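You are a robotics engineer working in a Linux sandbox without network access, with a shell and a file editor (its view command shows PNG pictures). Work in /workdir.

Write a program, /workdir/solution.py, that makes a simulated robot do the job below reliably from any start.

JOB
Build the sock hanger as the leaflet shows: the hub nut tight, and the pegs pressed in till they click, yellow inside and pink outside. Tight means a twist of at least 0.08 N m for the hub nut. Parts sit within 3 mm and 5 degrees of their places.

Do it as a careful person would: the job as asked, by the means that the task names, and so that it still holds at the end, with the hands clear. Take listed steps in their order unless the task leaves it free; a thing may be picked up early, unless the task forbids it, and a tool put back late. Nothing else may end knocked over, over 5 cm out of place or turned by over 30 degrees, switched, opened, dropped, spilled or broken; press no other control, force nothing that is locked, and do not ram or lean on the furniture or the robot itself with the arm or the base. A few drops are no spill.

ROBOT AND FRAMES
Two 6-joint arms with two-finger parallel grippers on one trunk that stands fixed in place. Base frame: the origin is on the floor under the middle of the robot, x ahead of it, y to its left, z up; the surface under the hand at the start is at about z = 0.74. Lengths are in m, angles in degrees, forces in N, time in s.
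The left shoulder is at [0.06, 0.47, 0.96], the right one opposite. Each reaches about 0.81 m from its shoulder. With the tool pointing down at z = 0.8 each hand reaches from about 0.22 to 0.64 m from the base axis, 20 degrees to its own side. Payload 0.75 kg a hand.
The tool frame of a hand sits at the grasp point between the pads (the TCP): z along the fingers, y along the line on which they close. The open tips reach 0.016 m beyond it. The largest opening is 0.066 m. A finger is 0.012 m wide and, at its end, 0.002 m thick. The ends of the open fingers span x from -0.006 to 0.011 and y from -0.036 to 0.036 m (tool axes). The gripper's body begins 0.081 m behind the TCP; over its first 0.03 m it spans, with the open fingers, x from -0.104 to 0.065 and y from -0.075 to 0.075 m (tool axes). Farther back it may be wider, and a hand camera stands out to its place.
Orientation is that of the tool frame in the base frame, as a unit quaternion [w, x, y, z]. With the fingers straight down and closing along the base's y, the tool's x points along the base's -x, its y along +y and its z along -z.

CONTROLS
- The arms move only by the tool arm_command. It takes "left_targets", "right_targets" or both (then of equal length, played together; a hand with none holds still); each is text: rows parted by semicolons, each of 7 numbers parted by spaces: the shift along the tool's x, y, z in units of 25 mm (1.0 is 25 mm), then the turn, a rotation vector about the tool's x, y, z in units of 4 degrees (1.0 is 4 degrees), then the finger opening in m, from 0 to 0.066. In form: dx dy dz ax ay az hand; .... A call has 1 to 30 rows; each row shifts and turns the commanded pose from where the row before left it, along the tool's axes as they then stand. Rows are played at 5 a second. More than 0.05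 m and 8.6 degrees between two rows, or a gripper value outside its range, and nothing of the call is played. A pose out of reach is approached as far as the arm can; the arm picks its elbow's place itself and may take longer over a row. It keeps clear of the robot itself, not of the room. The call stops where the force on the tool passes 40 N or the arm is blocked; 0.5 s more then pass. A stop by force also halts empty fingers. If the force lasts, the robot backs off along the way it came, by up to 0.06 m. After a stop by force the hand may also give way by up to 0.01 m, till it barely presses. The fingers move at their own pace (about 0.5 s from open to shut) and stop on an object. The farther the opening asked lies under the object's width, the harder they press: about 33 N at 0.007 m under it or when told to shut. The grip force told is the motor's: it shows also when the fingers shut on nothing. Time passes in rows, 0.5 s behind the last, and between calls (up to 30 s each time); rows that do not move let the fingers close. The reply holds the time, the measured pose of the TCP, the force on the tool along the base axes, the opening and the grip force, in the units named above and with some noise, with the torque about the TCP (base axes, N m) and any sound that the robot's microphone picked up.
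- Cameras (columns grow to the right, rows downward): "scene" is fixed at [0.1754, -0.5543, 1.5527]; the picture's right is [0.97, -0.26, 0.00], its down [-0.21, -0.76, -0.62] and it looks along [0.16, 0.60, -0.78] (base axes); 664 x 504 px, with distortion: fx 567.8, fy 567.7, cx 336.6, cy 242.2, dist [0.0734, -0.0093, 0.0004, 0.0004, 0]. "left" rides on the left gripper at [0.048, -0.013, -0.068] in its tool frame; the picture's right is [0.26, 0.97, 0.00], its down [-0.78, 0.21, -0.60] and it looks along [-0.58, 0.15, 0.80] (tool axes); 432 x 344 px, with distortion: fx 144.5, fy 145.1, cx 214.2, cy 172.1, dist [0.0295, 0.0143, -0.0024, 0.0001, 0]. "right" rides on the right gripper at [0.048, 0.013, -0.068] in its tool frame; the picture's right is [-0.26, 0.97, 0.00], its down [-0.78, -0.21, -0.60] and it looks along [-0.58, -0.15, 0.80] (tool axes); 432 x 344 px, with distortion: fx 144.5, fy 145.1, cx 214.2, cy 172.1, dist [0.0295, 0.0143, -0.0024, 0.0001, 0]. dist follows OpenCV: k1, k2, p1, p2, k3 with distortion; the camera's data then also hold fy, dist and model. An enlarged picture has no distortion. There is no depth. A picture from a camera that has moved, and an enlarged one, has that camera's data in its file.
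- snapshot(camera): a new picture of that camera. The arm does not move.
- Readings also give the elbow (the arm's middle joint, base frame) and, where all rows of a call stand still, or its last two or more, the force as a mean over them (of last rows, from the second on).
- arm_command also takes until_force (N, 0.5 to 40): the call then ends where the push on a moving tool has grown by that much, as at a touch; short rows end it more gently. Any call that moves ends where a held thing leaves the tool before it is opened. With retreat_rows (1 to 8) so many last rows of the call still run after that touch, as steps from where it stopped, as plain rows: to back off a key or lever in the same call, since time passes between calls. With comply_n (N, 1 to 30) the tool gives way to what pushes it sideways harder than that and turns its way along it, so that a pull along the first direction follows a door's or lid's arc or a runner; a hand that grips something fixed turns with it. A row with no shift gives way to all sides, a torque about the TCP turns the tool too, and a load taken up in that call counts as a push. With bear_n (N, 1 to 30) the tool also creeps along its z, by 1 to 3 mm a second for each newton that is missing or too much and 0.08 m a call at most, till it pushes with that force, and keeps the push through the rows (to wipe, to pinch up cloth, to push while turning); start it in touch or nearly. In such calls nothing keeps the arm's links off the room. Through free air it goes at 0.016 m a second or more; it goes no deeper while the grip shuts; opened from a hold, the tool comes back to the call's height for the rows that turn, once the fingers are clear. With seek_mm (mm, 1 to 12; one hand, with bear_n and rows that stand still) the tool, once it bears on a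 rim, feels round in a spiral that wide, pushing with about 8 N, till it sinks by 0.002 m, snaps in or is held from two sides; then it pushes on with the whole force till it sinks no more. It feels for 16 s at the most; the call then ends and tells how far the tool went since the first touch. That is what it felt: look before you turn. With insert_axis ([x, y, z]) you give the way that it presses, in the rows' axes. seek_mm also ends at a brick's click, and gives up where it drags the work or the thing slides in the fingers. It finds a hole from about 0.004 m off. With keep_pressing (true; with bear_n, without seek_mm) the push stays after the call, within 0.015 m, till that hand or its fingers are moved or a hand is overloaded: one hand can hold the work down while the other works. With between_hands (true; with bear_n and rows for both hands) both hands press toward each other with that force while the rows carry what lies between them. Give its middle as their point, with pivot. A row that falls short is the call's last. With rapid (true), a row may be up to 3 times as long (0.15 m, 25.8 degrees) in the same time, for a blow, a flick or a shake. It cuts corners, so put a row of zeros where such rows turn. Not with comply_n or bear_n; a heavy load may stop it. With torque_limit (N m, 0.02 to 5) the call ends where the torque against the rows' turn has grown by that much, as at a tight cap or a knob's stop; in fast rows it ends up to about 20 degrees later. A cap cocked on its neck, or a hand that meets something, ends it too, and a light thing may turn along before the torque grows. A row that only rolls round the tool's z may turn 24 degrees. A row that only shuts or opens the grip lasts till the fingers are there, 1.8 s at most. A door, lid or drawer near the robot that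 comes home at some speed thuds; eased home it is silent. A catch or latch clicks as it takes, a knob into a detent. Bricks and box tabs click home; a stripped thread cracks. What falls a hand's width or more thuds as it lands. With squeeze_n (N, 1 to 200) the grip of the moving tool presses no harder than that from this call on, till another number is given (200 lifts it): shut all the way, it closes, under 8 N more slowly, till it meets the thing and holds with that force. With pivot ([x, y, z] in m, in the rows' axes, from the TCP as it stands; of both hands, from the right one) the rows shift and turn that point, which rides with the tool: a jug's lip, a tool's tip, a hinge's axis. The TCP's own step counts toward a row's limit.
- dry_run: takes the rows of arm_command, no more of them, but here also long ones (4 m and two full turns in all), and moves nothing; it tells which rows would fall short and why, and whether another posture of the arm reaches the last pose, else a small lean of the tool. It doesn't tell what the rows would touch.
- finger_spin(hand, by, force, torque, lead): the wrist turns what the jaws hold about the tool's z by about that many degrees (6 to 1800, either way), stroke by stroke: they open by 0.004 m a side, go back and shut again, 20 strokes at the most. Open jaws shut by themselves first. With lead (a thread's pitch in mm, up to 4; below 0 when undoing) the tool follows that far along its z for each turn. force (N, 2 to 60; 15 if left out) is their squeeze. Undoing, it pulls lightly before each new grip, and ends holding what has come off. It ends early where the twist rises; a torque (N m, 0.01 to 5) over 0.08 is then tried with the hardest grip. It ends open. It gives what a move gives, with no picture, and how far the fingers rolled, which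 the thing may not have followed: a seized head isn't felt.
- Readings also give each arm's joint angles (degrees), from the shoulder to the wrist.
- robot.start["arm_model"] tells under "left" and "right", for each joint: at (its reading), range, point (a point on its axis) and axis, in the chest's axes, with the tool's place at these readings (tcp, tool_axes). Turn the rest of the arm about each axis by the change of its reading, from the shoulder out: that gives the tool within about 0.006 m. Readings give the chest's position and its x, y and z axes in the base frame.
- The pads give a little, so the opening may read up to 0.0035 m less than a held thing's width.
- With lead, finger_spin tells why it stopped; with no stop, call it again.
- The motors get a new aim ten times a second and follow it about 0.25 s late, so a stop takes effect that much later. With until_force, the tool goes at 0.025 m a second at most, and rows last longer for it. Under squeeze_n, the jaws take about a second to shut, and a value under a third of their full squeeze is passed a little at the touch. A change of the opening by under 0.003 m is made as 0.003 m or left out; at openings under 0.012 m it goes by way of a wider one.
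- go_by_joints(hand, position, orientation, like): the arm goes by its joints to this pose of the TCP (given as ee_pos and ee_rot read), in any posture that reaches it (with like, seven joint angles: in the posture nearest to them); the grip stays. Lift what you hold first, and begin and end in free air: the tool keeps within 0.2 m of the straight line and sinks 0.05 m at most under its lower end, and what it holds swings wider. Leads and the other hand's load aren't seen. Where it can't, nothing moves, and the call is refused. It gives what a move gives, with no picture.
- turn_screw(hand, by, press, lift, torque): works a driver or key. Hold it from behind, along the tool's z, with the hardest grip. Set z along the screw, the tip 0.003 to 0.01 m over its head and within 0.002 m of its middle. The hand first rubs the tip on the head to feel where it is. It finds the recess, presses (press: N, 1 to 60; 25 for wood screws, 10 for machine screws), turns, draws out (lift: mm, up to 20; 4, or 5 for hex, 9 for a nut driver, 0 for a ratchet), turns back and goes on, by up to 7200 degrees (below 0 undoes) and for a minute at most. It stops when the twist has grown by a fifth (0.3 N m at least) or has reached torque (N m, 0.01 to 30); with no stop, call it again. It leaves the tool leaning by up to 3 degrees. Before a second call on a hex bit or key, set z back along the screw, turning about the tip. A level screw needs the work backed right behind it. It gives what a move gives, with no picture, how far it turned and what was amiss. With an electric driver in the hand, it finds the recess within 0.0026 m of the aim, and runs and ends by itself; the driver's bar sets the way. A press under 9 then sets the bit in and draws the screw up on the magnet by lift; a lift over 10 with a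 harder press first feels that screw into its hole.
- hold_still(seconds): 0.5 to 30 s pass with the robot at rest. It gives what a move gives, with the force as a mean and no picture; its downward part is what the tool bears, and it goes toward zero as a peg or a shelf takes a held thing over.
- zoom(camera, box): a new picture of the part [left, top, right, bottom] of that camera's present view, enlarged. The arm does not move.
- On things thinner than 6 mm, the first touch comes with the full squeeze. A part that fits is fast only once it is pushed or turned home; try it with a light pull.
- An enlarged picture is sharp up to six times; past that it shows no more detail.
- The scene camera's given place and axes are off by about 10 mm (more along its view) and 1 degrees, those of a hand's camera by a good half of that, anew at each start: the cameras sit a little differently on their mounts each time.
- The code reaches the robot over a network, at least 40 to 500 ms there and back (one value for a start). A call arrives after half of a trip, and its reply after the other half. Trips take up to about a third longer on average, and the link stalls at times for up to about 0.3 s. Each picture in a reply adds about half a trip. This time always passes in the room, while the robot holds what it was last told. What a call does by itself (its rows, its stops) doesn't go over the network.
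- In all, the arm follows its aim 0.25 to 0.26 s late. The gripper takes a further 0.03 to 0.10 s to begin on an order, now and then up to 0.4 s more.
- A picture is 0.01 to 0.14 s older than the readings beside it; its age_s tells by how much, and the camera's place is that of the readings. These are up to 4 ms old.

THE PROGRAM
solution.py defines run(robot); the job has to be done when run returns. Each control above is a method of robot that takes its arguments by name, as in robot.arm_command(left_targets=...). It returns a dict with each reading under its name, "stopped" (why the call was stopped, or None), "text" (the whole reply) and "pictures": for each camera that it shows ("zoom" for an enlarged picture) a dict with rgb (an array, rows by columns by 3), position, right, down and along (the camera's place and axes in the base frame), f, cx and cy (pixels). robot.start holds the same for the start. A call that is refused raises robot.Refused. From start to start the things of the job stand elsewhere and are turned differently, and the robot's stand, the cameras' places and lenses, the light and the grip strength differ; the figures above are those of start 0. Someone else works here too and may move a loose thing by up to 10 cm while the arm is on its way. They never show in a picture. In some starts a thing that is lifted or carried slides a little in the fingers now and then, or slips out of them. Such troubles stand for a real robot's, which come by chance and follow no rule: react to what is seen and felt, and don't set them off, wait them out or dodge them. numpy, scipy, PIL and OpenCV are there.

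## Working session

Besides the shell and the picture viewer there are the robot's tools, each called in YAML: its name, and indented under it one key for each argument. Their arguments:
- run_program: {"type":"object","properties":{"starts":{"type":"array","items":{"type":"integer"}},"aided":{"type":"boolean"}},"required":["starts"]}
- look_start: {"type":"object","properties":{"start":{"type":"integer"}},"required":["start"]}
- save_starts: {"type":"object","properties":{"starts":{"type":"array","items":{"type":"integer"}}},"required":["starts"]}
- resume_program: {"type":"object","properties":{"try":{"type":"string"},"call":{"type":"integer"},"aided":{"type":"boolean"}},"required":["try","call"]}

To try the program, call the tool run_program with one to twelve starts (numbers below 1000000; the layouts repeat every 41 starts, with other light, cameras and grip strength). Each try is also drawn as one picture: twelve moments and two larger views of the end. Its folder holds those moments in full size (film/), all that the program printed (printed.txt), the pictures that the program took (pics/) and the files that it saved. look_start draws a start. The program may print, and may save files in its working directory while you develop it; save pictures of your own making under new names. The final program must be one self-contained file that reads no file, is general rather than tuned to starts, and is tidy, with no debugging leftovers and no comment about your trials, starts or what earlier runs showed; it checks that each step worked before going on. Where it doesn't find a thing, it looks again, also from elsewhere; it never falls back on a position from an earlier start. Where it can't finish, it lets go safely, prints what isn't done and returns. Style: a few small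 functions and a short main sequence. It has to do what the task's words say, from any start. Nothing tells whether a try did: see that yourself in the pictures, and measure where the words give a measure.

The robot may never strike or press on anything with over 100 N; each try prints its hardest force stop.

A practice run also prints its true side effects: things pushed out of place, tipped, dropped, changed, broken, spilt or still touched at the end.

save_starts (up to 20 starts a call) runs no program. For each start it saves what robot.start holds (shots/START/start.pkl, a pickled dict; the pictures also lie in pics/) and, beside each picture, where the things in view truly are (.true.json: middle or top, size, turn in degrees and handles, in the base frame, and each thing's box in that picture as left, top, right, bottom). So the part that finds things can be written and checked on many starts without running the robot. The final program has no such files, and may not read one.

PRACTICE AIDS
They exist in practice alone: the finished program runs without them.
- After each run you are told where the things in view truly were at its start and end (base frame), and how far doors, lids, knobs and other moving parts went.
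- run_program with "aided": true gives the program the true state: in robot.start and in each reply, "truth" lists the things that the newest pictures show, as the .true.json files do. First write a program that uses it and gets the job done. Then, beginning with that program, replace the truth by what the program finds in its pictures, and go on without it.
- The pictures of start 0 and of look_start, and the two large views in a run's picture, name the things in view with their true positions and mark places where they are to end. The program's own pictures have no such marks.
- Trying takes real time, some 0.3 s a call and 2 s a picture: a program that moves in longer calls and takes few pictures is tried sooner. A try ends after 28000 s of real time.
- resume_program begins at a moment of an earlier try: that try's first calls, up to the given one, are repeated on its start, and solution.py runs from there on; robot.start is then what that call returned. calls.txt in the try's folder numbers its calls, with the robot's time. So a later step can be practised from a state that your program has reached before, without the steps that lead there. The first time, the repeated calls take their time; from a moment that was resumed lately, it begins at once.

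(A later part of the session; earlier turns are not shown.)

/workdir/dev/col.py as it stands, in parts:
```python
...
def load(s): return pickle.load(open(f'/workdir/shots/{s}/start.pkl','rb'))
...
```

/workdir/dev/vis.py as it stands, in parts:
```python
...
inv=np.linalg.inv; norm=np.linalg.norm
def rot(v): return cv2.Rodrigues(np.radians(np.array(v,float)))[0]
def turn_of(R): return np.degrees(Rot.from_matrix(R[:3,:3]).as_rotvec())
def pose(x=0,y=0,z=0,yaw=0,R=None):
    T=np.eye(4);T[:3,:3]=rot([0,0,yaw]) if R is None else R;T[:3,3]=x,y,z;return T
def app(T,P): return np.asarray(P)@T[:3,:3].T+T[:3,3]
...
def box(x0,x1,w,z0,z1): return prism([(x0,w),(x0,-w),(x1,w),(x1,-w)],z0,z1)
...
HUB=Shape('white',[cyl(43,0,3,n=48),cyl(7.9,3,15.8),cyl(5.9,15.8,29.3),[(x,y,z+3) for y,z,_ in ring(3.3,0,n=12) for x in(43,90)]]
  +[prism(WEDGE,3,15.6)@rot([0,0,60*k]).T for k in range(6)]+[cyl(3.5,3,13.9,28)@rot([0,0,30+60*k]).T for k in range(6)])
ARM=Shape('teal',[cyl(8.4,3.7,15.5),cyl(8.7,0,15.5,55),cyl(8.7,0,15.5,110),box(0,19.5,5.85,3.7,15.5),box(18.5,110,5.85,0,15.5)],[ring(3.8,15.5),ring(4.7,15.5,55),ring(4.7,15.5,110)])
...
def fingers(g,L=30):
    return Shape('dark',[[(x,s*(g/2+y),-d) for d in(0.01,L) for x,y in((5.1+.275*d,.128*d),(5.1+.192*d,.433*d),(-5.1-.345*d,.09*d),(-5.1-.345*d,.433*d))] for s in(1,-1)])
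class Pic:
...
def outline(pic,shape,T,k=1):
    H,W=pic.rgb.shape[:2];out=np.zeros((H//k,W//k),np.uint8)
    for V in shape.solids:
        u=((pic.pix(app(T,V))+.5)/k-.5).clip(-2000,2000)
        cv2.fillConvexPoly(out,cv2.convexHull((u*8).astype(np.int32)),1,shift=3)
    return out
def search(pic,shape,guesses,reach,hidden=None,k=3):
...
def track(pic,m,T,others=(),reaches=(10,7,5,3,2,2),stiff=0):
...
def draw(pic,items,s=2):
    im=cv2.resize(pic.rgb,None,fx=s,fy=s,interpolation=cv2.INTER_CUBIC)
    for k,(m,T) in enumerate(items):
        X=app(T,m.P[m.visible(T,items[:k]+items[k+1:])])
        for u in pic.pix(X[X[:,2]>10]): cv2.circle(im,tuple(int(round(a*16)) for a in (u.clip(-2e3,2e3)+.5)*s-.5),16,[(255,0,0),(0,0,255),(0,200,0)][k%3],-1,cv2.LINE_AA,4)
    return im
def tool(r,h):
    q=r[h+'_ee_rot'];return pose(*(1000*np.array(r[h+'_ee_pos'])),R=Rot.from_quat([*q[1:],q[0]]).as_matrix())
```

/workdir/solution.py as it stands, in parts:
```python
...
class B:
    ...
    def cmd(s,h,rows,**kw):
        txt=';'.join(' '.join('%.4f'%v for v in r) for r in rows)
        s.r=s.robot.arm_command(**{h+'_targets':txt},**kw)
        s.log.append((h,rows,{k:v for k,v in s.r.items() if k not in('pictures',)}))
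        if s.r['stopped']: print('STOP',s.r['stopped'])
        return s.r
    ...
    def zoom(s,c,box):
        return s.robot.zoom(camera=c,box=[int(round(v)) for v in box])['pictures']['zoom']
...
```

```bash
cd /workdir; cat > dev/k3.py <<'E'
import sys; sys.path.insert(0,'dev')
from vis import *
np.set_printoptions(precision=1,suppress=True,linewidth=200)
out,start=pickle.load(open(f'dev/k21.pkl','rb'))
for h,key,Tt,true,q,r in out[:21]:
    w=app(Tt,[0,0,-200]);print(np.round(key,2),Tt[:3,3],np.array(r['left_joint angles']),norm(w-[60,470,960]).round(0),r['stopped'])
print(out[1][5]['text'])
for s in range(0,40,4):
    st=pickle.load(open(f'shots/{s}/start.pkl','rb'));P=np.array(st['arm_model']['left']['point'])*1000;print(s,st['chest position'],P[1],norm(P[3]-P[1]).round(1),norm(P[5]-P[3]).round(1),np.array(st['chest axes']).round(3).ravel())
E
python dev/k3.py
```

```text
[123.5   0.    0.    0.8   0.    0. ] [395.2 -16.6 886.7] [ 55.6  65.7   0.   13.3  -0.4 101.4  48.5] 606.0 None
[173.5   0.    0.    0.8   0.    0. ] [395.9 -18.  879.2] [ 55.6  66.8   0.   12.5  -0.4 101.2  48.4] 606.0 None
[223.5   0.    0.    0.8   0.    0. ] [401.5 -23.2 843.1] [55.4 69.8  0.  13.5 -0.2 96.8 72.4] 606.0 None
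[273.5   0.    0.    0.8   0.    0. ] [400.2 -19.8 806.7] [ 55.2  65.2   0.   29.6   0.1  85.2 148.8] 598.0 None
[173.5   0.    0.    0.8   0.    0. ] [407.9 -28.  820.1] [ 55.   71.4   0.   14.7   0.3  92.5 110. ] 606.0 None
[73.5  0.   0.   0.8  0.   0. ] [406.2 -26.8 809.5] [55.1 71.3  0.  17.   0.2 91.1 83.7] 605.0 None
[23.5  0.   0.   0.8  0.   0. ] [389.6 -40.2 813.3] [ 57.2  71.5   0.   15.8  -0.1  91.4 -16.9] 605.0 None
[-26.5   0.    0.    0.8   0.    0. ] [378.  -34.  812.9] [  57.8   65.4    0.    28.1    0.    86.8 -149. ] 599.0 None
[73.5  0.   0.   0.8  0.   0. ] [382.  -43.1 822.3] [  57.9   70.7    0.    15.6   -0.1   92.7 -122. ] 606.0 None
[123.5   0.    0.    0.8   0.    0. ] [381.5 -43.1 807.8] [  57.9   71.6    0.    16.7    0.    91.1 -106.6] 605.0 None
[123.5   0.    0.    0.8   0.    0. ] [385.8 -39.  804. ] [ 57.4  71.5   0.   17.6  -0.1  90.6 -49.7] 605.0 None
[123.5  -0.    0.    0.8   0.    0. ] [388.2 -41.4 816.9] [ 57.3  71.4   0.   15.3   0.   91.9 -46.8] 606.0 None
[123.5   0.    0.    0.8   0.    0. ] [395.4 -39.1 816.5] [ 56.7  71.5   0.   15.1   0.   91.5 -40.5] 605.0 None
[123.5   0.   -0.    0.8   0.    0. ] [395.1 -39.2 814.6] [ 56.7  71.5   0.   15.6   0.   91.  -34.8] 605.0 None
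[123.5   0.    0.    0.9   0.    0. ] [395.  -39.3 811.4] [ 56.7  71.5   0.   16.1   0.   90.5 -31.7] 605.0 None
[123.5   0.    0.    0.8   0.    0. ] [395.7 -39.5 807.7] [ 56.7  71.5   0.   16.8  -0.2  89.7 -28.7] 605.0 None
[123.5   0.    0.    0.8  15.    0. ] [392.5 -43.2 815.8] [ 56.3  71.6   0.   15.2   2.2  90.8 -24.9] 606.0 None
[123.5   0.    0.    0.8 -15.    0. ] [396.8 -39.4 804.7] [ 56.4  71.5   0.   17.4   0.4  89.  -21.2] 605.0 None
[123.5   0.    0.    0.8   0.   15. ] [396.9 -39.7 816.2] [ 56.5  71.4   0.   15.3   0.1  90.9 -20.6] 605.0 None
[123.5   0.    0.    0.8   0.  -15. ] [413.  -64.9 804.8] [56.6 63.6  0.  34.3 -0.1 68.1  0.1] 594.0 None
[123.5   0.    0.    0.8   0.    0. ] [414.9 -67.6 825.6] [56.6 70.7  0.  15.8 -0.1 81.4  0.2] 605.0 None
clock: 13.2
left_ee_pos: [0.3959, -0.018, 0.8792]
left_ee_rot: [0.0, 0.062, 0.998, 0.005]
left_contact_force: [-1.4, 2.5, 1.2]
left_ft_torque: [0.04, 0.08, 0.04]
left_finger_gap: 0.066
left_finger_force: 0.1
left_joint angles: [55.6, 66.8, 0.0, 12.5, -0.4, 101.2, 48.4]
left_elbow: [0.2291, 0.223, 1.0231]
left hand out of reach, approached as far as the arm can: row 1 (row 1: the arm is stretched; short by 0.026 m and 0.0 degrees)
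right_ee_pos: [0.3009, -0.4012, 1.001]
right_ee_rot: [0.001, 0.002, 1.0, -0.001]
right_contact_force: [4.7, 0.4, 0.1]
right_ft_torque: [0.0, 0.06, 0.08]
right_finger_gap: 0.066
right_finger_force: 0.1
right_joint angles: [16.0, -19.3, 0.0, 121.3, -0.1, 78.1, 16.2]
right_elbow: [0.019, -0.4819, 1.263]
left joints allow a turn about the tool's z of: [220.0, -120.0]
chest position: [0.0001, -0.0, 0.96]
chest axes: [[1.0, 0.0, 0.0], [0.0, 1.0, 0.0], [0.0, 0.0, 1.0]]
0 [0.0, 0.0001, 0.96] [ 60. 470.   0.] 305.8 300.1 [1. 0. 0. 0. 1. 0. 0. 0. 1.]
4 [0.0, 0.0001, 0.96] [ 60. 470.   0.] 305.9 300.0 [ 1.  0.  0. -0.  1.  0.  0.  0.  1.]
8 [-0.0001, -0.0001, 0.9599] [ 60. 470.   0.] 305.9 300.0 [1. 0. 0. 0. 1. 0. 0. 0. 1.]
12 [0.0, 0.0001, 0.96] [ 60. 470.   0.] 305.9 300.0 [1. 0. 0. 0. 1. 0. 0. 0. 1.]
16 [0.0002, -0.0, 0.9599] [ 60. 470.   0.] 305.9 300.0 [1. 0. 0. 0. 1. 0. 0. 0. 1.]
20 [-0.0, 0.0001, 0.9601] [ 60. 470.   0.] 305.9 300.1 [1. 0. 0. 0. 1. 0. 0. 0. 1.]
24 [0.0001, 0.0001, 0.96] [ 60. 470.   0.] 305.8 300.1 [1. 0. 0. 0. 1. 0. 0. 0. 1.]
28 [-0.0, -0.0003, 0.9599] [ 60. 470.   0.] 305.9 300.0 [ 1.  0.  0. -0.  1.  0.  0.  0.  1.]
32 [-0.0002, -0.0, 0.9599] [ 60. 470.   0.] 305.9 300.0 [1. 0. 0. 0. 1. 0. 0. 0. 1.]
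36 [0.0001, -0.0001, 0.9601] [ 60. 470.   0.] 305.8 300.0 [1. 0. 0. 0. 1. 0. 0. 0. 1.]
```

```bash
cd /workdir; python - <<'E'
s=open('dev/vis.py').read()
s=s.replace("(x,s*(g/2+y),-d) for d","(x,s*(g/2+y),d) for d")
open('dev/vis.py','w').write(s)
E
cat > dev/rob.py <<'E'
TIP=pose(3.6,0,16,R=rot([180,0,0]))
TABLE=740
def wrap(a,span=360): return (a+span/2)%span-span/2
def heading(v): return np.degrees(np.arctan2(v[1],v[0]))
def split(T):
    axis=np.cross([0,0,1],T[:3,2]);lean=axis/max(norm(axis),1e-9)*np.degrees(np.arctan2(norm(axis),T[2,2]))
    return heading(rot(-lean)@T[:3,0]),lean
def lifted(T,dz): return pose(z=dz)@T
def level(T): return pose(*T[:3,3],split(T)[0])
def six(T): return np.r_[T[:3,3],turn_of(T)]
FILM=[]
def film(pic,items,tag):
    im=draw(pic,items,1);im=cv2.resize(im,(432,344));cv2.putText(im,'%d %s'%(len(FILM),tag),(3,14),0,.45,(0,0,255),1);FILM.append(im)
def savefilm():
    for k in range(0,len(FILM),20):
        o=FILM[k:k+20];o+=[o[0]*0]*(-len(o)%4);cv2.imwrite('f%02d.jpg'%(k//20),np.vstack([np.hstack(o[i:i+4]) for i in range(0,len(o),4)])[:,:,::-1])
class Hand:
    now=None
    def __init__(s,robot,side):
        s.robot=robot;s.side=side;s.gap=66;s.error=np.eye(3);s.wood=None;s.held=None;Hand.now=robot.start
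        s.shoulder=np.array([60,470 if side=='left' else -470,960.])
        sg=1 if side=='left' else -1
        R=Rot.from_matrix(np.array([[.26*sg,.97,0],[-.78,.21*sg,-.6],[-.58,.15*sg,.8]]).T).as_matrix()
        s.eye=inv(TIP)@pose(48,-13*sg,-68,R=R);s.f=144.5;s.c=np.array([214.2,172.1])
    def __getitem__(s,k): return Hand.now[s.side+'_'+k]
    def bearing(s,T): return heading(T[:3,3]-s.shoulder)
    def skew(s,T):
        Z=rot([0,0,s.bearing(T)]);return Z@s.error@Z.T
    def at(s):
        T=tool(Hand.now,s.side);T[:3,:3]=s.skew(T)@T[:3,:3];return T@TIP
    def as_read(s,H):
        T=H@inv(TIP);T[:3,:3]=s.skew(T).T@T[:3,:3];return T
    def path(s,A,B,step):
        (y0,l0),(y1,l1)=split(A),split(B);b0,b1=s.bearing(A),s.bearing(B)
        dy=np.clip(wrap(y1-b1-180),-172,172)+b1-wrap(y0-b0-180)-b0
        n=int(np.ceil(max(1,norm((B-A)[:3,3])/step,(abs(dy)+norm(l1-l0))/8)))
        return [pose(*(A+t*(B-A))[:3,3],R=rot(l0+t*(l1-l0))@rot([0,0,y0+t*dy])) for t in np.arange(1,n+1)/n]
    def move(s,*goals,step=35,**kw):
        poses=[s.at()]
        for g in goals: poses+=s.path(poses[-1],g,step)
        poses=[s.as_read(H) for H in poses];rows=[six(inv(a)@b) for a,b in zip(poses,poses[1:])]
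        return s.play(rows,**kw)
    def play(s,rows,**kw):
        for i in range(0,len(rows),30):
            text=';'.join(' '.join('%.4f'%v for v in(*(r[:3]/25),*(r[3:]/4),s.gap/1000)) for r in rows[i:i+30])
            Hand.now=s.robot.arm_command(**{s.side+'_targets':text},**kw)
            extra=[l for l in Hand.now['text'].split('\n') if not l.startswith(('left_','right_','clock','chest','left joints','right joints','truth'))]
            if extra: print('   >>',extra)
            if Hand.now['stopped']: return False
        return True
    def grip(s,gap,**kw):
        s.gap=gap;s.play([np.zeros(6)]*2,**kw);return s['finger_gap']*1000
    def settle(s,goal):
        back=pose(*(rot([0,0,s.bearing(goal)])@[-6,6,10]))@goal
        return s.move(back,lifted(goal,9),goal,step=4)
    def look(s,points):
        X=app(inv(s.at()@s.eye),points);u=s.c+s.f*X[:,:2]/X[:,2:].clip(10);size=np.array([432,344])
        lo,hi=u.min(0).clip(0,size),u.max(0).clip(0,size);half=size*np.clip(((hi-lo)/size).max(),.17,1)/2
        mid=((lo+hi)/2).clip(half,size-half);r=s.robot.zoom(camera=s.side,box=[int(round(v)) for v in(*(mid-half),*(mid+half))])
        s.truth=r.get('truth');pic=Pic(r['pictures']['zoom'],s.wood);s.wood=pic.wood;return pic
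    def blockers(s):
        return [(fingers(round(s['finger_gap']*1000),60),inv(s.eye))]+([(s.held[0],inv(s.eye)@s.held[1])] if s.held else [])
    def calibrate(s):
        gap=s.grip(40);sh=fingers(gap);pic=s.look(app(s.at(),box(-25,25,42,-10,25)))
        s.eye=inv(s.at()@inv(TIP))@pose(R=s.skew(s.at())@pic.T[:3,:3]);s.eye[:3,3]=inv(tool(Hand.now,s.side))[:3]@pic.T[:,3];s.eye=inv(TIP)@s.eye
        G=[]
        for k in(.88,.94,1,1.06,1.12):
            T=inv(s.eye);T[:3,3]*=k;G.append(T)
        T,q=max((track(pic,sh,T,stiff=100) for _,T in search(pic,sh,G,22)[:3]),key=lambda e:e[1])
        print('fingers',six(s.eye@T),q);s.eye=inv(T);film(pic,[(sh,T)],'fingers')
    def fit(s,pic,shape,guess,reach=15,yaws=(-8,0,8),scales=(.92,1,1.08),others=(),stiff=0):
        eye=s.at()@s.eye;G=[];oth=[(m,inv(eye)@T) for m,T in others]+[b for b in s.blockers() if b[0] is not shape]
        for k in scales:
            for y in yaws:
                T=inv(eye)@guess@pose(yaw=y);T[:3,3]*=k;G.append(T)
        hid=sum(outline(pic,m,T) for m,T in oth)>0
        if reach: G=[T for _,T in search(pic,shape,G,reach,hid)[:3]]
        T,q=max((track(pic,shape,T,oth,(14,10,8,6,5,3,2,2),stiff) for T in G),key=lambda e:e[1])
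        film(pic,[(shape,T)]+oth,'q%.2f'%q)
        return eye@T,q
    def see(s,shape,guess,margin=20,**kw):
        pic=s.look(app(guess,shape.P[::20])[:,None].repeat(8,1).reshape(-1,3)+np.tile(box(-margin,margin,margin,-3,3),(len(shape.P[::20]),1)))
        return s.fit(pic,shape,guess,**kw)
    def upright(s,T):
        H=s.at();Z=rot([0,0,s.bearing(H)]);s.error=Z.T@rot(-split(T)[1])@Z@s.error
        return s.at()@inv(H)@T
    def state(s,tag=''):
        print(tag,Hand.now['clock'],'at',s.at()[:3,3],'yaw %.1f'%split(s.at())[0],split(s.at())[1][:2],'F',np.array(s['contact_force']),'M',np.array(s['ft_torque']),'gap',s['finger_gap'],s['finger_force'])
def truth(robot,cams=('scene',)):
    out={}
    for c in cams:
        for t in robot.snapshot(camera=c)['truth']:
            T=pose(*(1000*np.array(t['centre'][:2])),TABLE,t['yaw'])
            if 'hub' in t['name']: k,T='hub',T@pose(yaw=90)@pose(-47.5)
            elif 'arm' in t['name']: k,T='arm',T@pose(-55)
            else: k,T=t['name'].split()[0],lifted(T,17.6)
            if not any(norm((T-U)[:2,3])<5 for U in out.get(k,[])): out.setdefault(k,[]).append(T)
    return out
E
cat > dev/e5.py <<'E'
def run(robot):
    try: main(robot)
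    finally: savefilm()
def main(robot):
    L=Hand(robot,'left');R=Hand(robot,'right')
    R.move(pose(300,-450,1000,180));L.move(pose(330,300,950,180));L.calibrate();L.grip(66)
    W=truth(robot,('scene','left'));hub=W['hub'][0]
    L.move(pose(*hub[:2,3],800,L.bearing(hub)+180)@pose(-20))
    T,q=L.see(HUB,hub,reach=25);hub=L.upright(T);print('hub',six(hub),q,turn_of(L.error))
    goal=pose(*hub[:2,3],790,L.bearing(hub)+180)@pose(-20)
    for i in range(4):
        L.settle(goal if i<2 else L.at());a=L.at();T,q=L.see(HUB,hub);print('rep',six(inv(goal)@a),six(inv(hub)@T),q)
    a=L.at()
    for i in range(3):
        Hand.now=robot.hold_still(seconds=2);print('creep',six(inv(a)@L.at()))
    L.move(lifted(L.at(),60))
    arms=sorted(W['arm'],key=lambda T:norm(T[:2,3]-[350,250]))
    for arm,k in zip(arms[:2],(0,5)):
        GR=pose(31,0,3,180)
        L.gap=34;L.move(lifted(arm@GR,100),lifted(arm@GR,50))
        arm,q=L.see(ARM,arm,reach=25,stiff=5);print('arm',six(arm),q);arm=level(arm)
        L.settle(lifted(arm@GR,20));arm,q=L.see(ARM,arm,stiff=5);print('arm',six(arm),q);arm=level(arm)
        L.settle(arm@GR);L.state('down');T,q=L.see(ARM,arm,stiff=2);print('in hand before',six(inv(L.at())@T),q)
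        print('grip',L.grip(0));L.state('gripped');L.move(lifted(L.at(),50));L.held=ARM,inv(GR)
        T,q=L.see(ARM,L.at()@L.held[1],margin=8,reach=6,yaws=[0],scales=[1]);L.held=ARM,inv(L.at())@T;print('in hand',six(L.held[1]),q)
        seat=pose(yaw=30+60*k)@pose(28)
        L.move(lifted(hub@seat@inv(L.held[1]),70),lifted(hub@seat@inv(L.held[1]),40))
        for i in range(5):
            pic=L.look(app(hub@seat,box(-60,60,45,0,15)))
            T,q=L.fit(pic,ARM,L.at()@L.held[1],reach=0,yaws=[0],scales=[1]);L.held=ARM,inv(L.at())@T
            hub,q2=L.fit(pic,HUB,hub,reach=10 if i==0 else 0,yaws=[0],scales=[1]);e=six(inv(hub@seat)@T);print('hover',e,q,q2,'held',six(L.held[1]),'hub',six(hub))
            if i>1 and norm(e[:2])<.4: break
            L.settle(lifted(hub@seat,15)@inv(L.held[1]))
        for i in range(5):
            L.move(lifted(L.at(),-4),step=2);L.state('descend')
            pic=L.look(app(hub@seat,box(-60,60,45,0,15)))
            T,q=L.fit(pic,ARM,L.at()@L.held[1],reach=0,yaws=[0],scales=[1]);L.held=ARM,inv(L.at())@T
            hub,q2=L.fit(pic,HUB,hub,reach=0,yaws=[0],scales=[1]);e=six(inv(hub@seat)@T);print('   ',e,q,q2,'held',six(L.held[1]),'hub',six(hub))
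        L.grip(30);L.held=None;L.move(lifted(L.at(),40))
        pic=L.look(app(hub@seat,box(-70,120,45,0,15)))
        T,q=L.fit(pic,ARM,hub@seat,reach=5,yaws=[0],scales=[1]);hub,q2=L.fit(pic,HUB,hub,reach=5,yaws=[0],scales=[1],others=[(ARM,T)]);print('final',six(inv(hub@seat)@T),q,q2)
        L.move(lifted(L.at(),40))
E
cat dev/vis.py dev/rob.py dev/e5.py > solution.py
```

```text
(no output)
```

run_program:
  starts: [20]
  aided: true

```text
start 20: the program ran to its end; ended at 108 s after 84 calls; force stops 0; side effects: none; picture: runs/009_start20/film.png
truly, at the start (base frame, m): hanger hub middle [0.323, 0.008, 0.755], turned -82.0 degrees; hanger arm middle [0.234, 0.406, 0.748], turned -120.0 degrees; hanger arm middle [0.573, 0.177, 0.748], turned -94.0 degrees; hanger arm middle [0.337, 0.46, 0.748], turned -107.0 degrees; hanger arm middle [0.505, 0.29, 0.748], turned -96.0 degrees; hanger arm middle [0.308, 0.141, 0.748], turned -159.0 degrees; hanger arm middle [0.5, 0.473, 0.748], turned 142.0 degrees; yellow hanger peg middle [0.402, -0.176, 0.783], turned 11.0 degrees; pink hanger peg middle [0.419, -0.267, 0.783], turned 11.0 degrees; yellow hanger peg middle [0.304, -0.195, 0.783], turned 11.0 degrees; pink hanger peg middle [0.321, -0.285, 0.783], turned 11.0 degrees; yellow hanger peg middle [0.313, -0.24, 0.783], turned 11.0 degrees; pink hanger peg middle [0.345, -0.14, 0.783], turned 11.0 degrees; yellow hanger peg middle [0.362, -0.231, 0.783], turned 11.0 degrees; pink hanger peg middle [0.37, -0.276, 0.783], turned 11.0 degrees; yellow hanger peg middle [0.296, -0.15, 0.783], turned 11.0 degrees
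truly, at the end (base frame, m): hanger hub middle [0.321, 0.01, 0.755], turned -84.0 degrees; hanger arm middle [0.234, 0.406, 0.748], turned -120.0 degrees; hanger arm middle [0.573, 0.177, 0.748], turned -94.0 degrees; hanger arm middle [0.337, 0.46, 0.748], turned -107.0 degrees; hanger arm middle [0.412, 0.28, 0.748], turned -82.0 degrees; hanger arm middle [0.342, 0.052, 0.748], turned 35.0 degrees; hanger arm middle [0.5, 0.473, 0.748], turned 142.0 degrees; yellow hanger peg middle [0.402, -0.176, 0.783], turned 11.0 degrees; pink hanger peg middle [0.419, -0.267, 0.783], turned 11.0 degrees; yellow hanger peg middle [0.304, -0.195, 0.783], turned 11.0 degrees; pink hanger peg middle [0.321, -0.285, 0.783], turned 11.0 degrees; yellow hanger peg middle [0.313, -0.24, 0.783], turned 11.0 degrees; pink hanger peg middle [0.345, -0.14, 0.783], turned 11.0 degrees; yellow hanger peg middle [0.362, -0.231, 0.783], turned 11.0 degrees; pink hanger peg middle [0.37, -0.276, 0.783], turned 11.0 degrees; yellow hanger peg middle [0.296, -0.15, 0.783], turned 11.0 degrees
 0.24210526315789474
hover [ 5.35  6.3  52.38  2.62 -5.91 -3.86] 0.24 0.8112874779541446 held [  19.23  -11.52   -1.84   -1.38  -17.09 -178.81] hub [271.49 -11.52 744.76   0.96   1.16   9.08]
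hover [ 2.82  4.3  11.14 10.65  0.33  2.4 ] 0.34210526315789475 0.7992202729044834 held [  18.8   -13.94   -3.28   -0.69  -33.65 -174.31] hub [272.44 -11.34 743.98   1.14   1.08   9.16]
hover [ 0.75  1.68 11.86  7.73  9.32  0.91] 0.3305084745762712 0.21280276816608998 held [  18.09  -16.92   -5.96    3.17  -46.1  -172.2 ] hub [273.22 -11.33 740.7   -1.63  -5.3    6.9 ]
hover [ 0.5   2.07 18.39  0.62 -9.66  0.51] 0.28688524590163933 0.2785977859778598 held [  19.41  -18.39   -6.16    5.24  -52.56 -170.95] hub [270.13  -8.21 741.66   6.31   2.79   5.96]
hover [-0.6  -2.92 11.53 -0.95 -0.65  1.52] 0.359375 0.34532374100719426 held [  18.28  -17.93   -8.67    3.81  -48.53 -171.74] hub [270.15  -6.65 741.56   4.83   3.54   5.17]
descend 99.3 at [308.4  -37.81 767.08] yaw 155.3 [-24.88  14.78] F [-4.5  3.6  1.9] M [0.04 0.05 0.01] gap 0.0 25.0
    [ 2.47 -6.43  8.05 -4.71  4.85 -3.11] 0.376 0.8014184397163121 held [  17.04  -16.21  -11.11    5.92  -38.14 -173.86] hub [269.81  -4.75 743.72   1.89   1.67   8.52]
descend 100.5 at [308.19 -37.93 763.69] yaw 155.2 [-24.97  14.82] F [-3.9  3.7  2. ] M [0.1  0.04 0.  ] gap 0.0 24.6
    [ 3.1  -7.09  5.68 -5.56  6.77 -3.39] 0.40764331210191085 0.7956989247311828 held [  16.37  -15.23  -10.09    9.04  -37.17 -173.56] hub [269.87  -4.73 744.12   2.18   1.63   8.51]
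descend 101.7 at [308.29 -38.13 759.19] yaw 155.2 [-24.97  14.82] F [-3.4  5.4  1.8] M [0.08 0.05 0.  ] gap 0.0 25.2
    [ 4.1  -7.16  2.47 -1.94  7.36 -3.13] 0.40236686390532544 0.822992700729927 held [  15.46  -14.86   -9.02    9.99  -42.85 -171.69] hub [270.13  -4.85 743.96   2.4    1.52   8.52]
descend 102.9 at [308.29 -38.33 754.79] yaw 155.2 [-24.97  14.82] F [-3.3  4.5  3. ] M [ 0.05  0.04 -0.02] gap 0.0 24.5
    [ 5.09 -8.39 -2.22 -0.03  8.02 -2.53] 0.4294117647058823 0.8043875685557587 held [  14.49  -14.1    -9.8    10.83  -45.56 -170.16] hub [270.21  -5.07 743.98   2.47   1.51   8.49]
descend 104.2 at [308.32 -38.56 751.39] yaw 155.2 [-25.1   14.73] F [-1.6  3.8  1.6] M [0.06 0.05 0.  ] gap 0.0 25.2
    [ 5.63 -7.67 -5.7   1.5   9.02 -3.84] 0.43452380952380953 0.8049242424242424 held [  14.33  -15.03   -9.25   13.23  -48.12 -170.12] hub [270.14  -5.15 744.08   2.54   1.55   8.65]
final [ 7.62  8.12 -3.84  5.08  1.31 11.36] 0.24489795918367346 0.8363047001620746
```

```bash
cd /workdir; ls runs/009_start20; head -50 runs/009_start20/printed.txt | cut -c1-220
```

```text
calls.txt
f00.jpg
f01.jpg
f02.jpg
film
film.png
pics
printed.txt
solution.py
fingers [ 2.2   3.83 -0.13 -0.01  0.02 -0.02] 0.42213114754098363
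hub [271.9   -7.75 742.73   0.    -0.    10.53] 0.8543922984356197 [-1.15  2.63 -0.  ]
rep [-3.74 -0.65  2.7  -0.17  0.06 -0.51] [-1.82  0.21  0.85 -0.15  0.56 -0.03] 0.8561721404303511
rep [ 2.18 -0.41 -2.79  0.1  -0.17  0.01] [-1.35  0.12  0.63  0.15  0.65 -0.04] 0.8402777777777778
rep [ 0.54 -0.49 -1.51  0.07  0.09  0.01] [-1.23  0.05  0.7  -0.08  0.83 -0.09] 0.8356481481481481
rep [ 1.27  0.29 -2.1   0.03 -0.07  0.01] [-1.53  0.23  0.65  0.17  0.79 -0.11] 0.8252314814814815
creep [-0.09  0.04 -0.9  -0.   -0.   -0.  ]
creep [-0.23  0.21 -1.   -0.   -0.   -0.  ]
creep [-0.42  0.39 -1.11  0.03  0.16  0.  ]
arm [ 355.22  153.74  742.36   -0.73   -0.45 -156.74] 0.9494949494949495
arm [ 356.55  154.04  742.04   -0.88   -0.13 -156.72] 0.828125
down 40.0 at [328.69 142.25 744.78] yaw 23.2 [0.12 0.43] F [-2.   4.5  2.1] M [ 0.07  0.04 -0.08] gap 0.0339 0.1
in hand before [  30.22   -0.12   -3.13   -1.07   -0.31 -179.92] 0.8661417322834646
grip 10.9
gripped 41.3 at [329.37 141.07 744.79] yaw 23.2 [-0.17  0.13] F [0.2 1.4 2.6] M [-0.02  0.29 -0.1 ] gap 0.0109 32.0
in hand [ 29.92  -0.94  -3.16   1.5    3.74 179.22] 0.8603896103896104
hover [ 0.77 -4.4  53.34  0.65 -2.06  0.1 ] 0.9148936170212766 0.837890625 held [ 29.54  -1.8   -3.23   3.08   8.7  178.64] hub [273.07  -8.83 743.62   0.3    1.47  10.39]
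hover [-0.82  4.61 12.02 -0.11 -0.25 -0.28] 0.7175141242937854 0.8362445414847162 held [ 29.41  -1.81  -4.27   3.86   8.12 178.56] hub [274.23  -8.62 743.61   0.6    1.29  10.32]
hover [-0.2   0.32 14.68  1.84  0.15  0.25] 0.7604790419161677 0.7818930041152263 held [ 29.62  -1.93  -3.76   2.72   9.23 178.67] hub [273.92  -8.68 743.81  -0.46   1.16  10.35]
descend 56.1 at [318.76  28.05 755.75] yaw -138.2 [-4.87 -0.16] F [-3.6  4.3  2.6] M [ 0.08  0.04 -0.07] gap 0.0109 32.1
    [ 0.02  0.08  9.81  1.02 -0.22  0.87] 0.7538461538461538 0.8104575163398693 held [ 29.44  -1.7   -4.11   3.75   8.04 179.25] hub [274.2   -8.81 743.81  -0.26   0.98  10.3 ]
descend 57.3 at [318.16  27.45 751.85] yaw -138.2 [-4.86 -0.16] F [-2.1  4.9  0.8] M [ 0.04  0.05 -0.07] gap 0.0109 32.3
    [-0.53  0.13  6.48 -1.08  1.31  1.13] 0.8431372549019608 0.8480725623582767 held [ 29.77  -1.12  -3.62   1.91   5.37 179.52] hub [274.21  -9.59 743.59   0.27   0.89  10.17]
descend 58.5 at [318.76  26.75 748.85] yaw -138.2 [-4.86 -0.16] F [-2.   3.5  1.6] M [ 0.05  0.05 -0.03] gap 0.0109 32.4
    [-0.34  0.01  3.44 -1.4   1.19  1.54] 0.8494623655913979 0.860730593607306 held [ 29.82  -1.1   -3.68   1.81   4.92 179.5 ] hub [274.47 -10.22 743.66   0.19   1.06   9.73]
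descend 59.7 at [319.32  25.78 748.06] yaw -138.2 [-5.14 -0.39] F [-2.6  4.8  5.4] M [ 0.29 -0.12  0.02] gap 0.0109 31.9
    [-0.29  0.13  2.57 -0.81  1.09  2.24] 0.8345864661654135 0.8421052631578947 held [ 29.77  -1.18  -3.73   2.44   6.47 179.68] hub [274.94 -11.06 743.56   0.37   0.85   9.27]
descend 60.9 at [319.53  24.85 746.37] yaw -138.2 [-5.25 -0.43] F [-3.   5.2  8.8] M [ 0.31  0.02 -0.06] gap 0.0109 32.8
    [-0.13 -0.1   0.2  -1.88 -0.51  2.94] 0.8333333333333334 0.8123569794050344 held [  29.53   -0.92   -4.6    -4.54   -5.11 -179.85] hub [275.16 -11.89 743.53   0.3    1.17   8.85]
final [-0.32 -0.36  0.56  0.6  -0.11  2.93] 0.9020771513353115 0.8366533864541833
arm [508.31 339.86 742.06  -0.3    0.04 -93.42] 0.926208651399491
arm [548.66 307.62 738.15  -0.    -0.   -85.41] 0.10112359550561797
down 77.7 at [552.23 277.34 740.21] yaw 94.7 [0.17 0.28] F [-6.9  3.8  3.1] M [-0.02  0.08 -0.01] gap 0.0339 0.3
in hand before [ -2.51 -24.78  -3.59  -0.46   0.41 178.45] 0.3946360153256705
grip 0.0
gripped 79.0 at [552.97 276.79 740.2 ] yaw 94.7 [0.02 0.11] F [-2.9  1.   1.4] M [ 0.06  0.04 -0.05] gap 0.0 24.6
in hand [  18.29   -9.21   -3.56    3.75  -13.04 -175.78] 0.24210526315789474
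hover [ 5.35  6.3  52.38  2.62 -5.91 -3.86] 0.24 0.8112874779541446 held [  19.23  -11.52   -1.84   -1.38  -17.09 -178.81] hub [271.49 -11.52 744.76   0.96   1.16   9.08]
hover [ 2.82  4.3  11.14 10.65  0.33  2.4 ] 0.34210526315789475 0.7992202729044834 held [  18.8   -13.94   -3.28   -0.69  -33.65 -174.31] hub [272.44 -11.34 743.98   1.14   1.08   9.16]
hover [ 0.75  1.68 11.86  7.73  9.32  0.91] 0.3305084745762712 0.21280276816608998 held [  18.09  -16.92   -5.96    3.17  -46.1  -172.2 ] hub [273.22 -11.33 740.7   -1.63  -5.3    6.9 ]
hover [ 0.5   2.07 18.39  0.62 -9.66  0.51] 0.28688524590163933 0.2785977859778598 held [  19.41  -18.39   -6.16    5.24  -52.56 -170.95] hub [270.13  -8.21 741.66   6.31   2.79   5.96]
hover [-0.6  -2.92 11.53 -0.95 -0.65  1.52] 0.359375 0.34532374100719426 held [  18.28  -17.93   -8.67    3.81  -48.53 -171.74] hub [270.15  -6.65 741.56   4.83   3.54   5.17]
descend 99.3 at [308.4  -37.81 767.08] yaw 155.3 [-24.88  14.78] F [-4.5  3.6  1.9] M [0.04 0.05 0.01] gap 0.0 25.0
    [ 2.47 -6.43  8.05 -4.71  4.85 -3.11] 0.376 0.8014184397163121 held [  17.04  -16.21  -11.11    5.92  -38.14 -173.86] hub [269.81  -4.75 743.72   1.89   1.67   8.52]
descend 100.5 at [308.19 -37.93 763.69] yaw 155.2 [-24.97  14.82] F [-3.9  3.7  2. ] M [0.1  0.04 0.  ] gap 0.0 24.6
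    [ 3.1  -7.09  5.68 -5.56  6.77 -3.39] 0.40764331210191085 0.7956989247311828 held [  16.37  -15.23  -10.09    9.04  -37.17 -173.56] hub [269.87  -4.73 744.12   2.18   1.63   8.51]
descend 101.7 at [308.29 -38.13 759.19] yaw 155.2 [-24.97  14.82] F [-3.4  5.4  1.8] M [0.08 0.05 0.  ] gap 0.0 25.2
    [ 4.1  -7.16  2.47 -1.94  7.36 -3.13] 0.40236686390532544 0.822992700729927 held [  15.46  -14.86   -9.02    9.99  -42.85 -171.69] hub [270.13  -4.85 743.96   2.4    1.52   8.52]
descend 102.9 at [308.29 -38.33 754.79] yaw 155.2 [-24.97  14.82] F [-3.3  4.5  3. ] M [ 0.05  0.04 -0.02] gap 0.0 24.5
    [ 5.09 -8.39 -2.22 -0.03  8.02 -2.53] 0.4294117647058823 0.8043875685557587 held [  14.49  -14.1    -9.8    10.83  -45.56 -170.16] hub [270.21  -5.07 743.98   2.47   1.51   8.49]
```

View /workdir/runs/009_start20/f00.jpg

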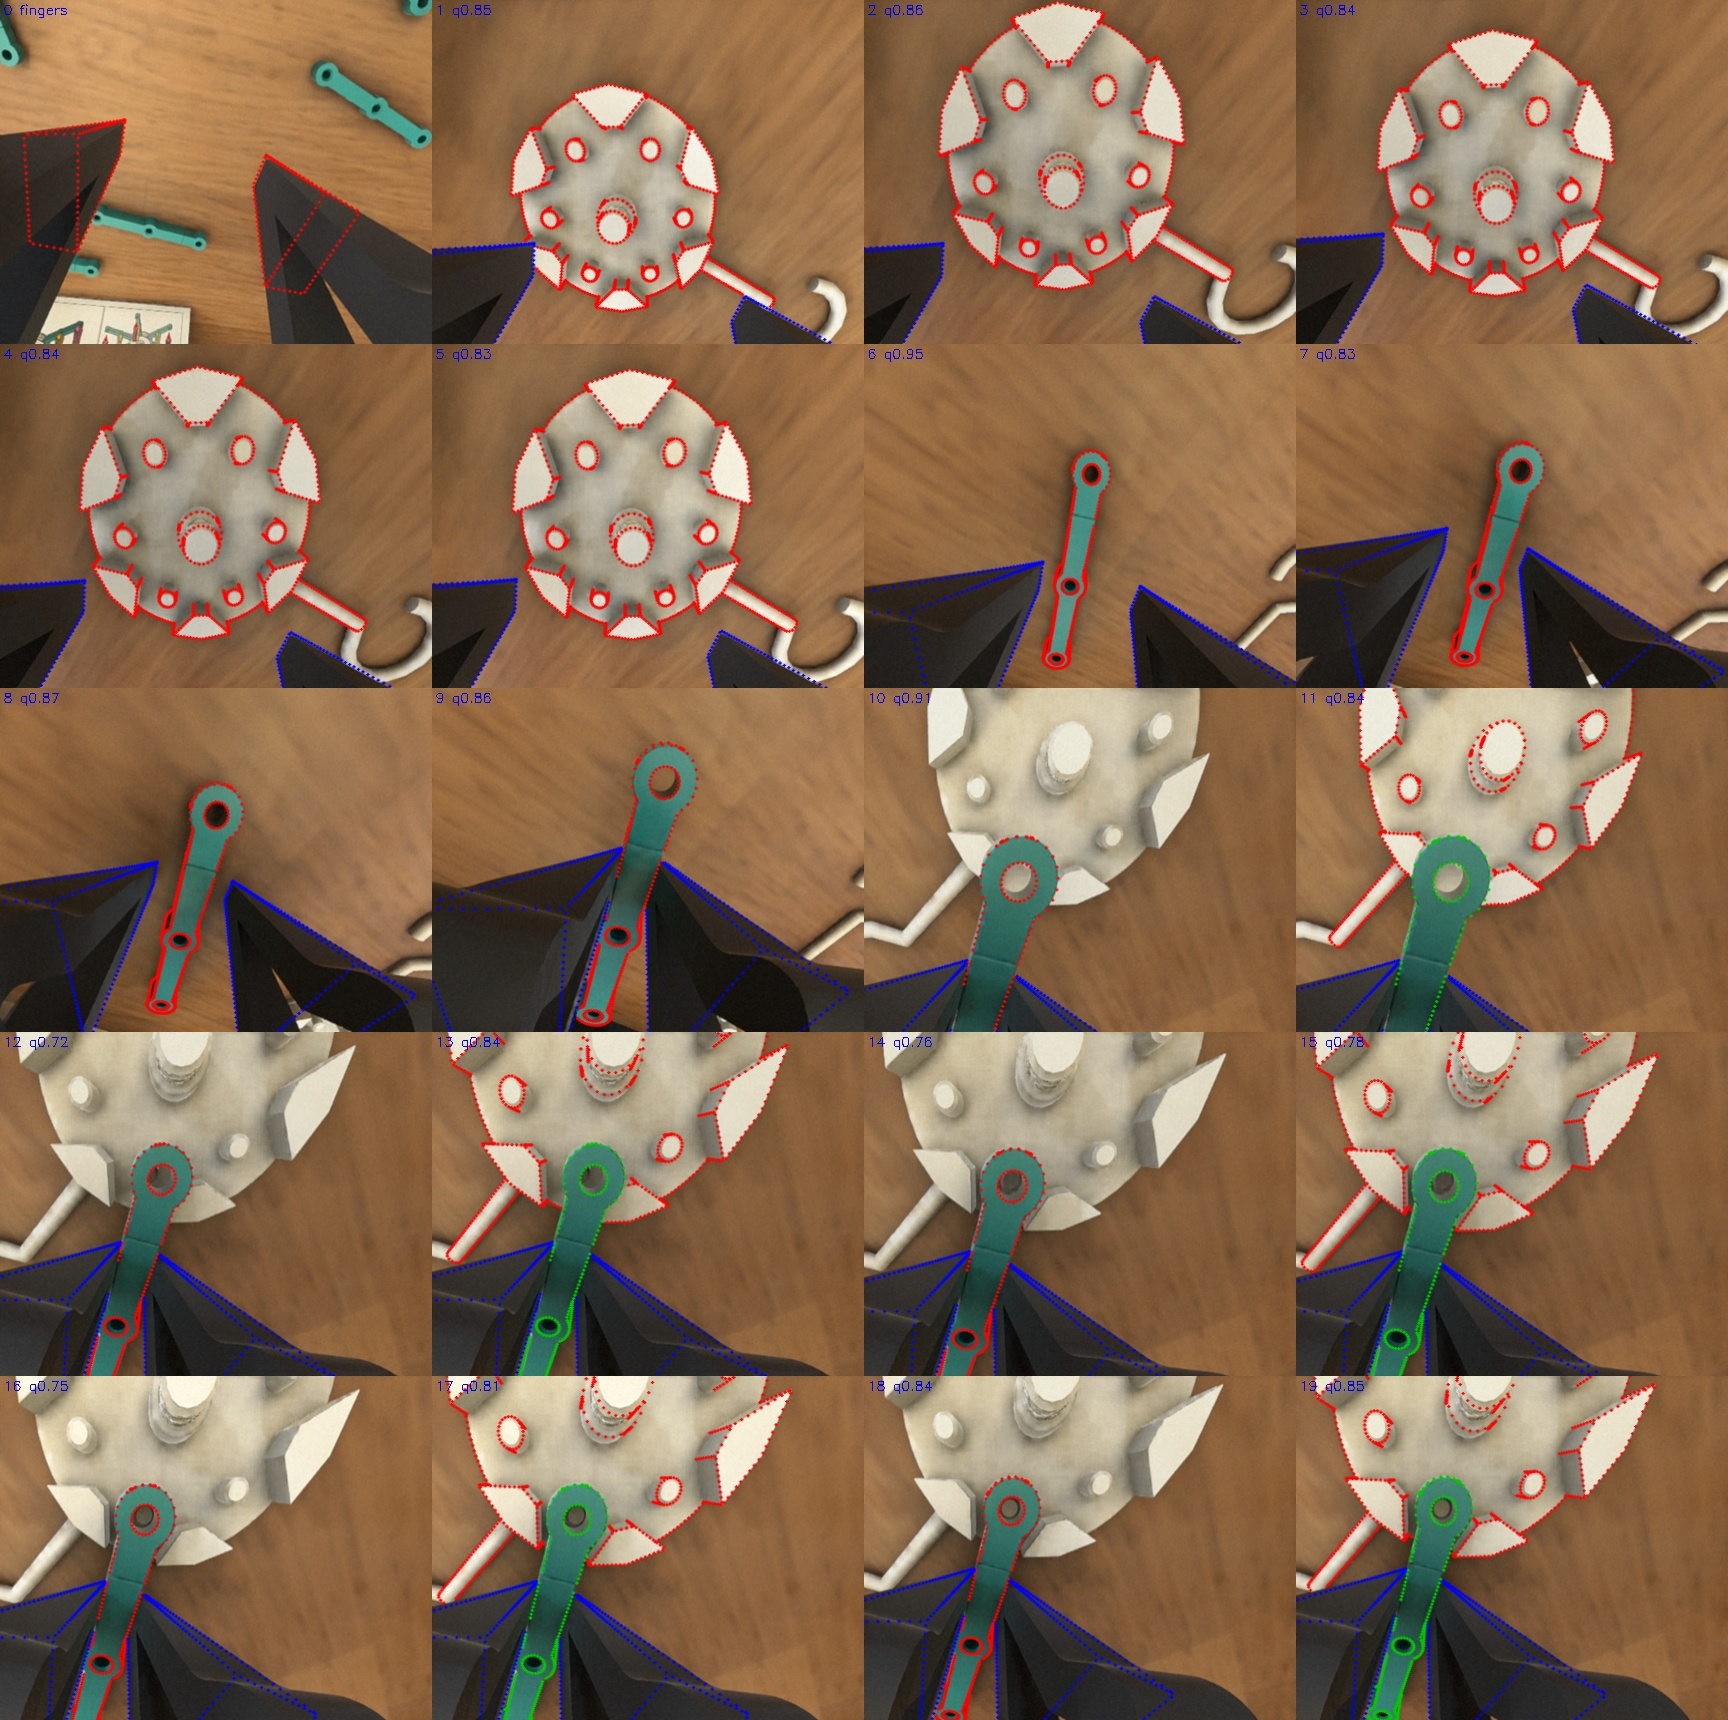

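```bash
cd /workdir; cat > dev/e6.py <<'E'
def run(robot):
    L=Hand(robot,'left');R=Hand(robot,'right');R.move(pose(300,-450,1000,180))
    rng=np.random.default_rng(0)
    G=pose(400,130,850,135)   # x points to the shoulder
    L.move(G);L.move(G)
    def line(a,b,n): return [np.array(a)+(np.array(b)-np.array(a))*t for t in np.arange(1,n+1)/n]
    Z=[0,0,0]
    S={
     'slow':line(Z,[6,6,10],3)+line([6,6,10],[0,0,9],3)+line([0,0,9],Z,3),
     'diag1':[[6,6,10]]*2+[Z],
     'diag2':[[10,10,12]]*2+line([10,10,12],Z,2),
     'diag4':[[10,10,12]]*2+line([10,10,12],Z,4),
     'over1':[[10,10,12]]*2+[[0,0,12]]*2+[Z],
     'over2':[[10,10,12]]*2+[[0,0,12]]*2+line([0,0,12],Z,3),
     'out':[[-10,10,12]]*2+[[0,0,12]]*2+line([0,0,12],Z,2),
     'up1':[[0,0,12]]*2+[Z],
     'dith':[[a*s_,a*s_,a*s_] for a,s_ in zip([9,8,7,6,5,4,3,2],[1,-1]*4)]+[Z],
     'dithup':[[a*s_,a*s_,10] for a,s_ in zip([9,8,7,6,5,4,3,2],[1,-1]*4)]+[[0,0,10],[0,0,5],Z],
     'circ':[[a*np.cos(t),a*np.sin(t),10] for a,t in zip(np.linspace(8,1,12),np.arange(12)*np.pi/2)]+[[0,0,10],[0,0,5],Z],
    }
    for name,P in S.items():
        E=[];c=np.zeros(3);Q=[];E2=[]
        for i in range(9):
            cn=rng.normal(0,1,3)*(i<8)
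            pts=np.array([c]+[np.array(p)+cn for p in P]);c=cn
            L.play([np.r_[d*[1,-1,-1],0,0,0] for d in np.diff(pts,axis=0)])
            e=six(inv(G)@L.at())[:3]-c;Hand.now=robot.hold_still(seconds=1.);e2=six(inv(G)@L.at())[:3]-c
            if i: E.append(e);E2.append(e2)
        print('%7s'%name,'mean',np.mean(E,0),'sd',np.std(E,0),'| after 1s mean',np.mean(E2,0),'sd',np.std(E2,0))
E
cat dev/vis.py dev/rob.py dev/e6.py > solution.py
```

```text
(no output)
```

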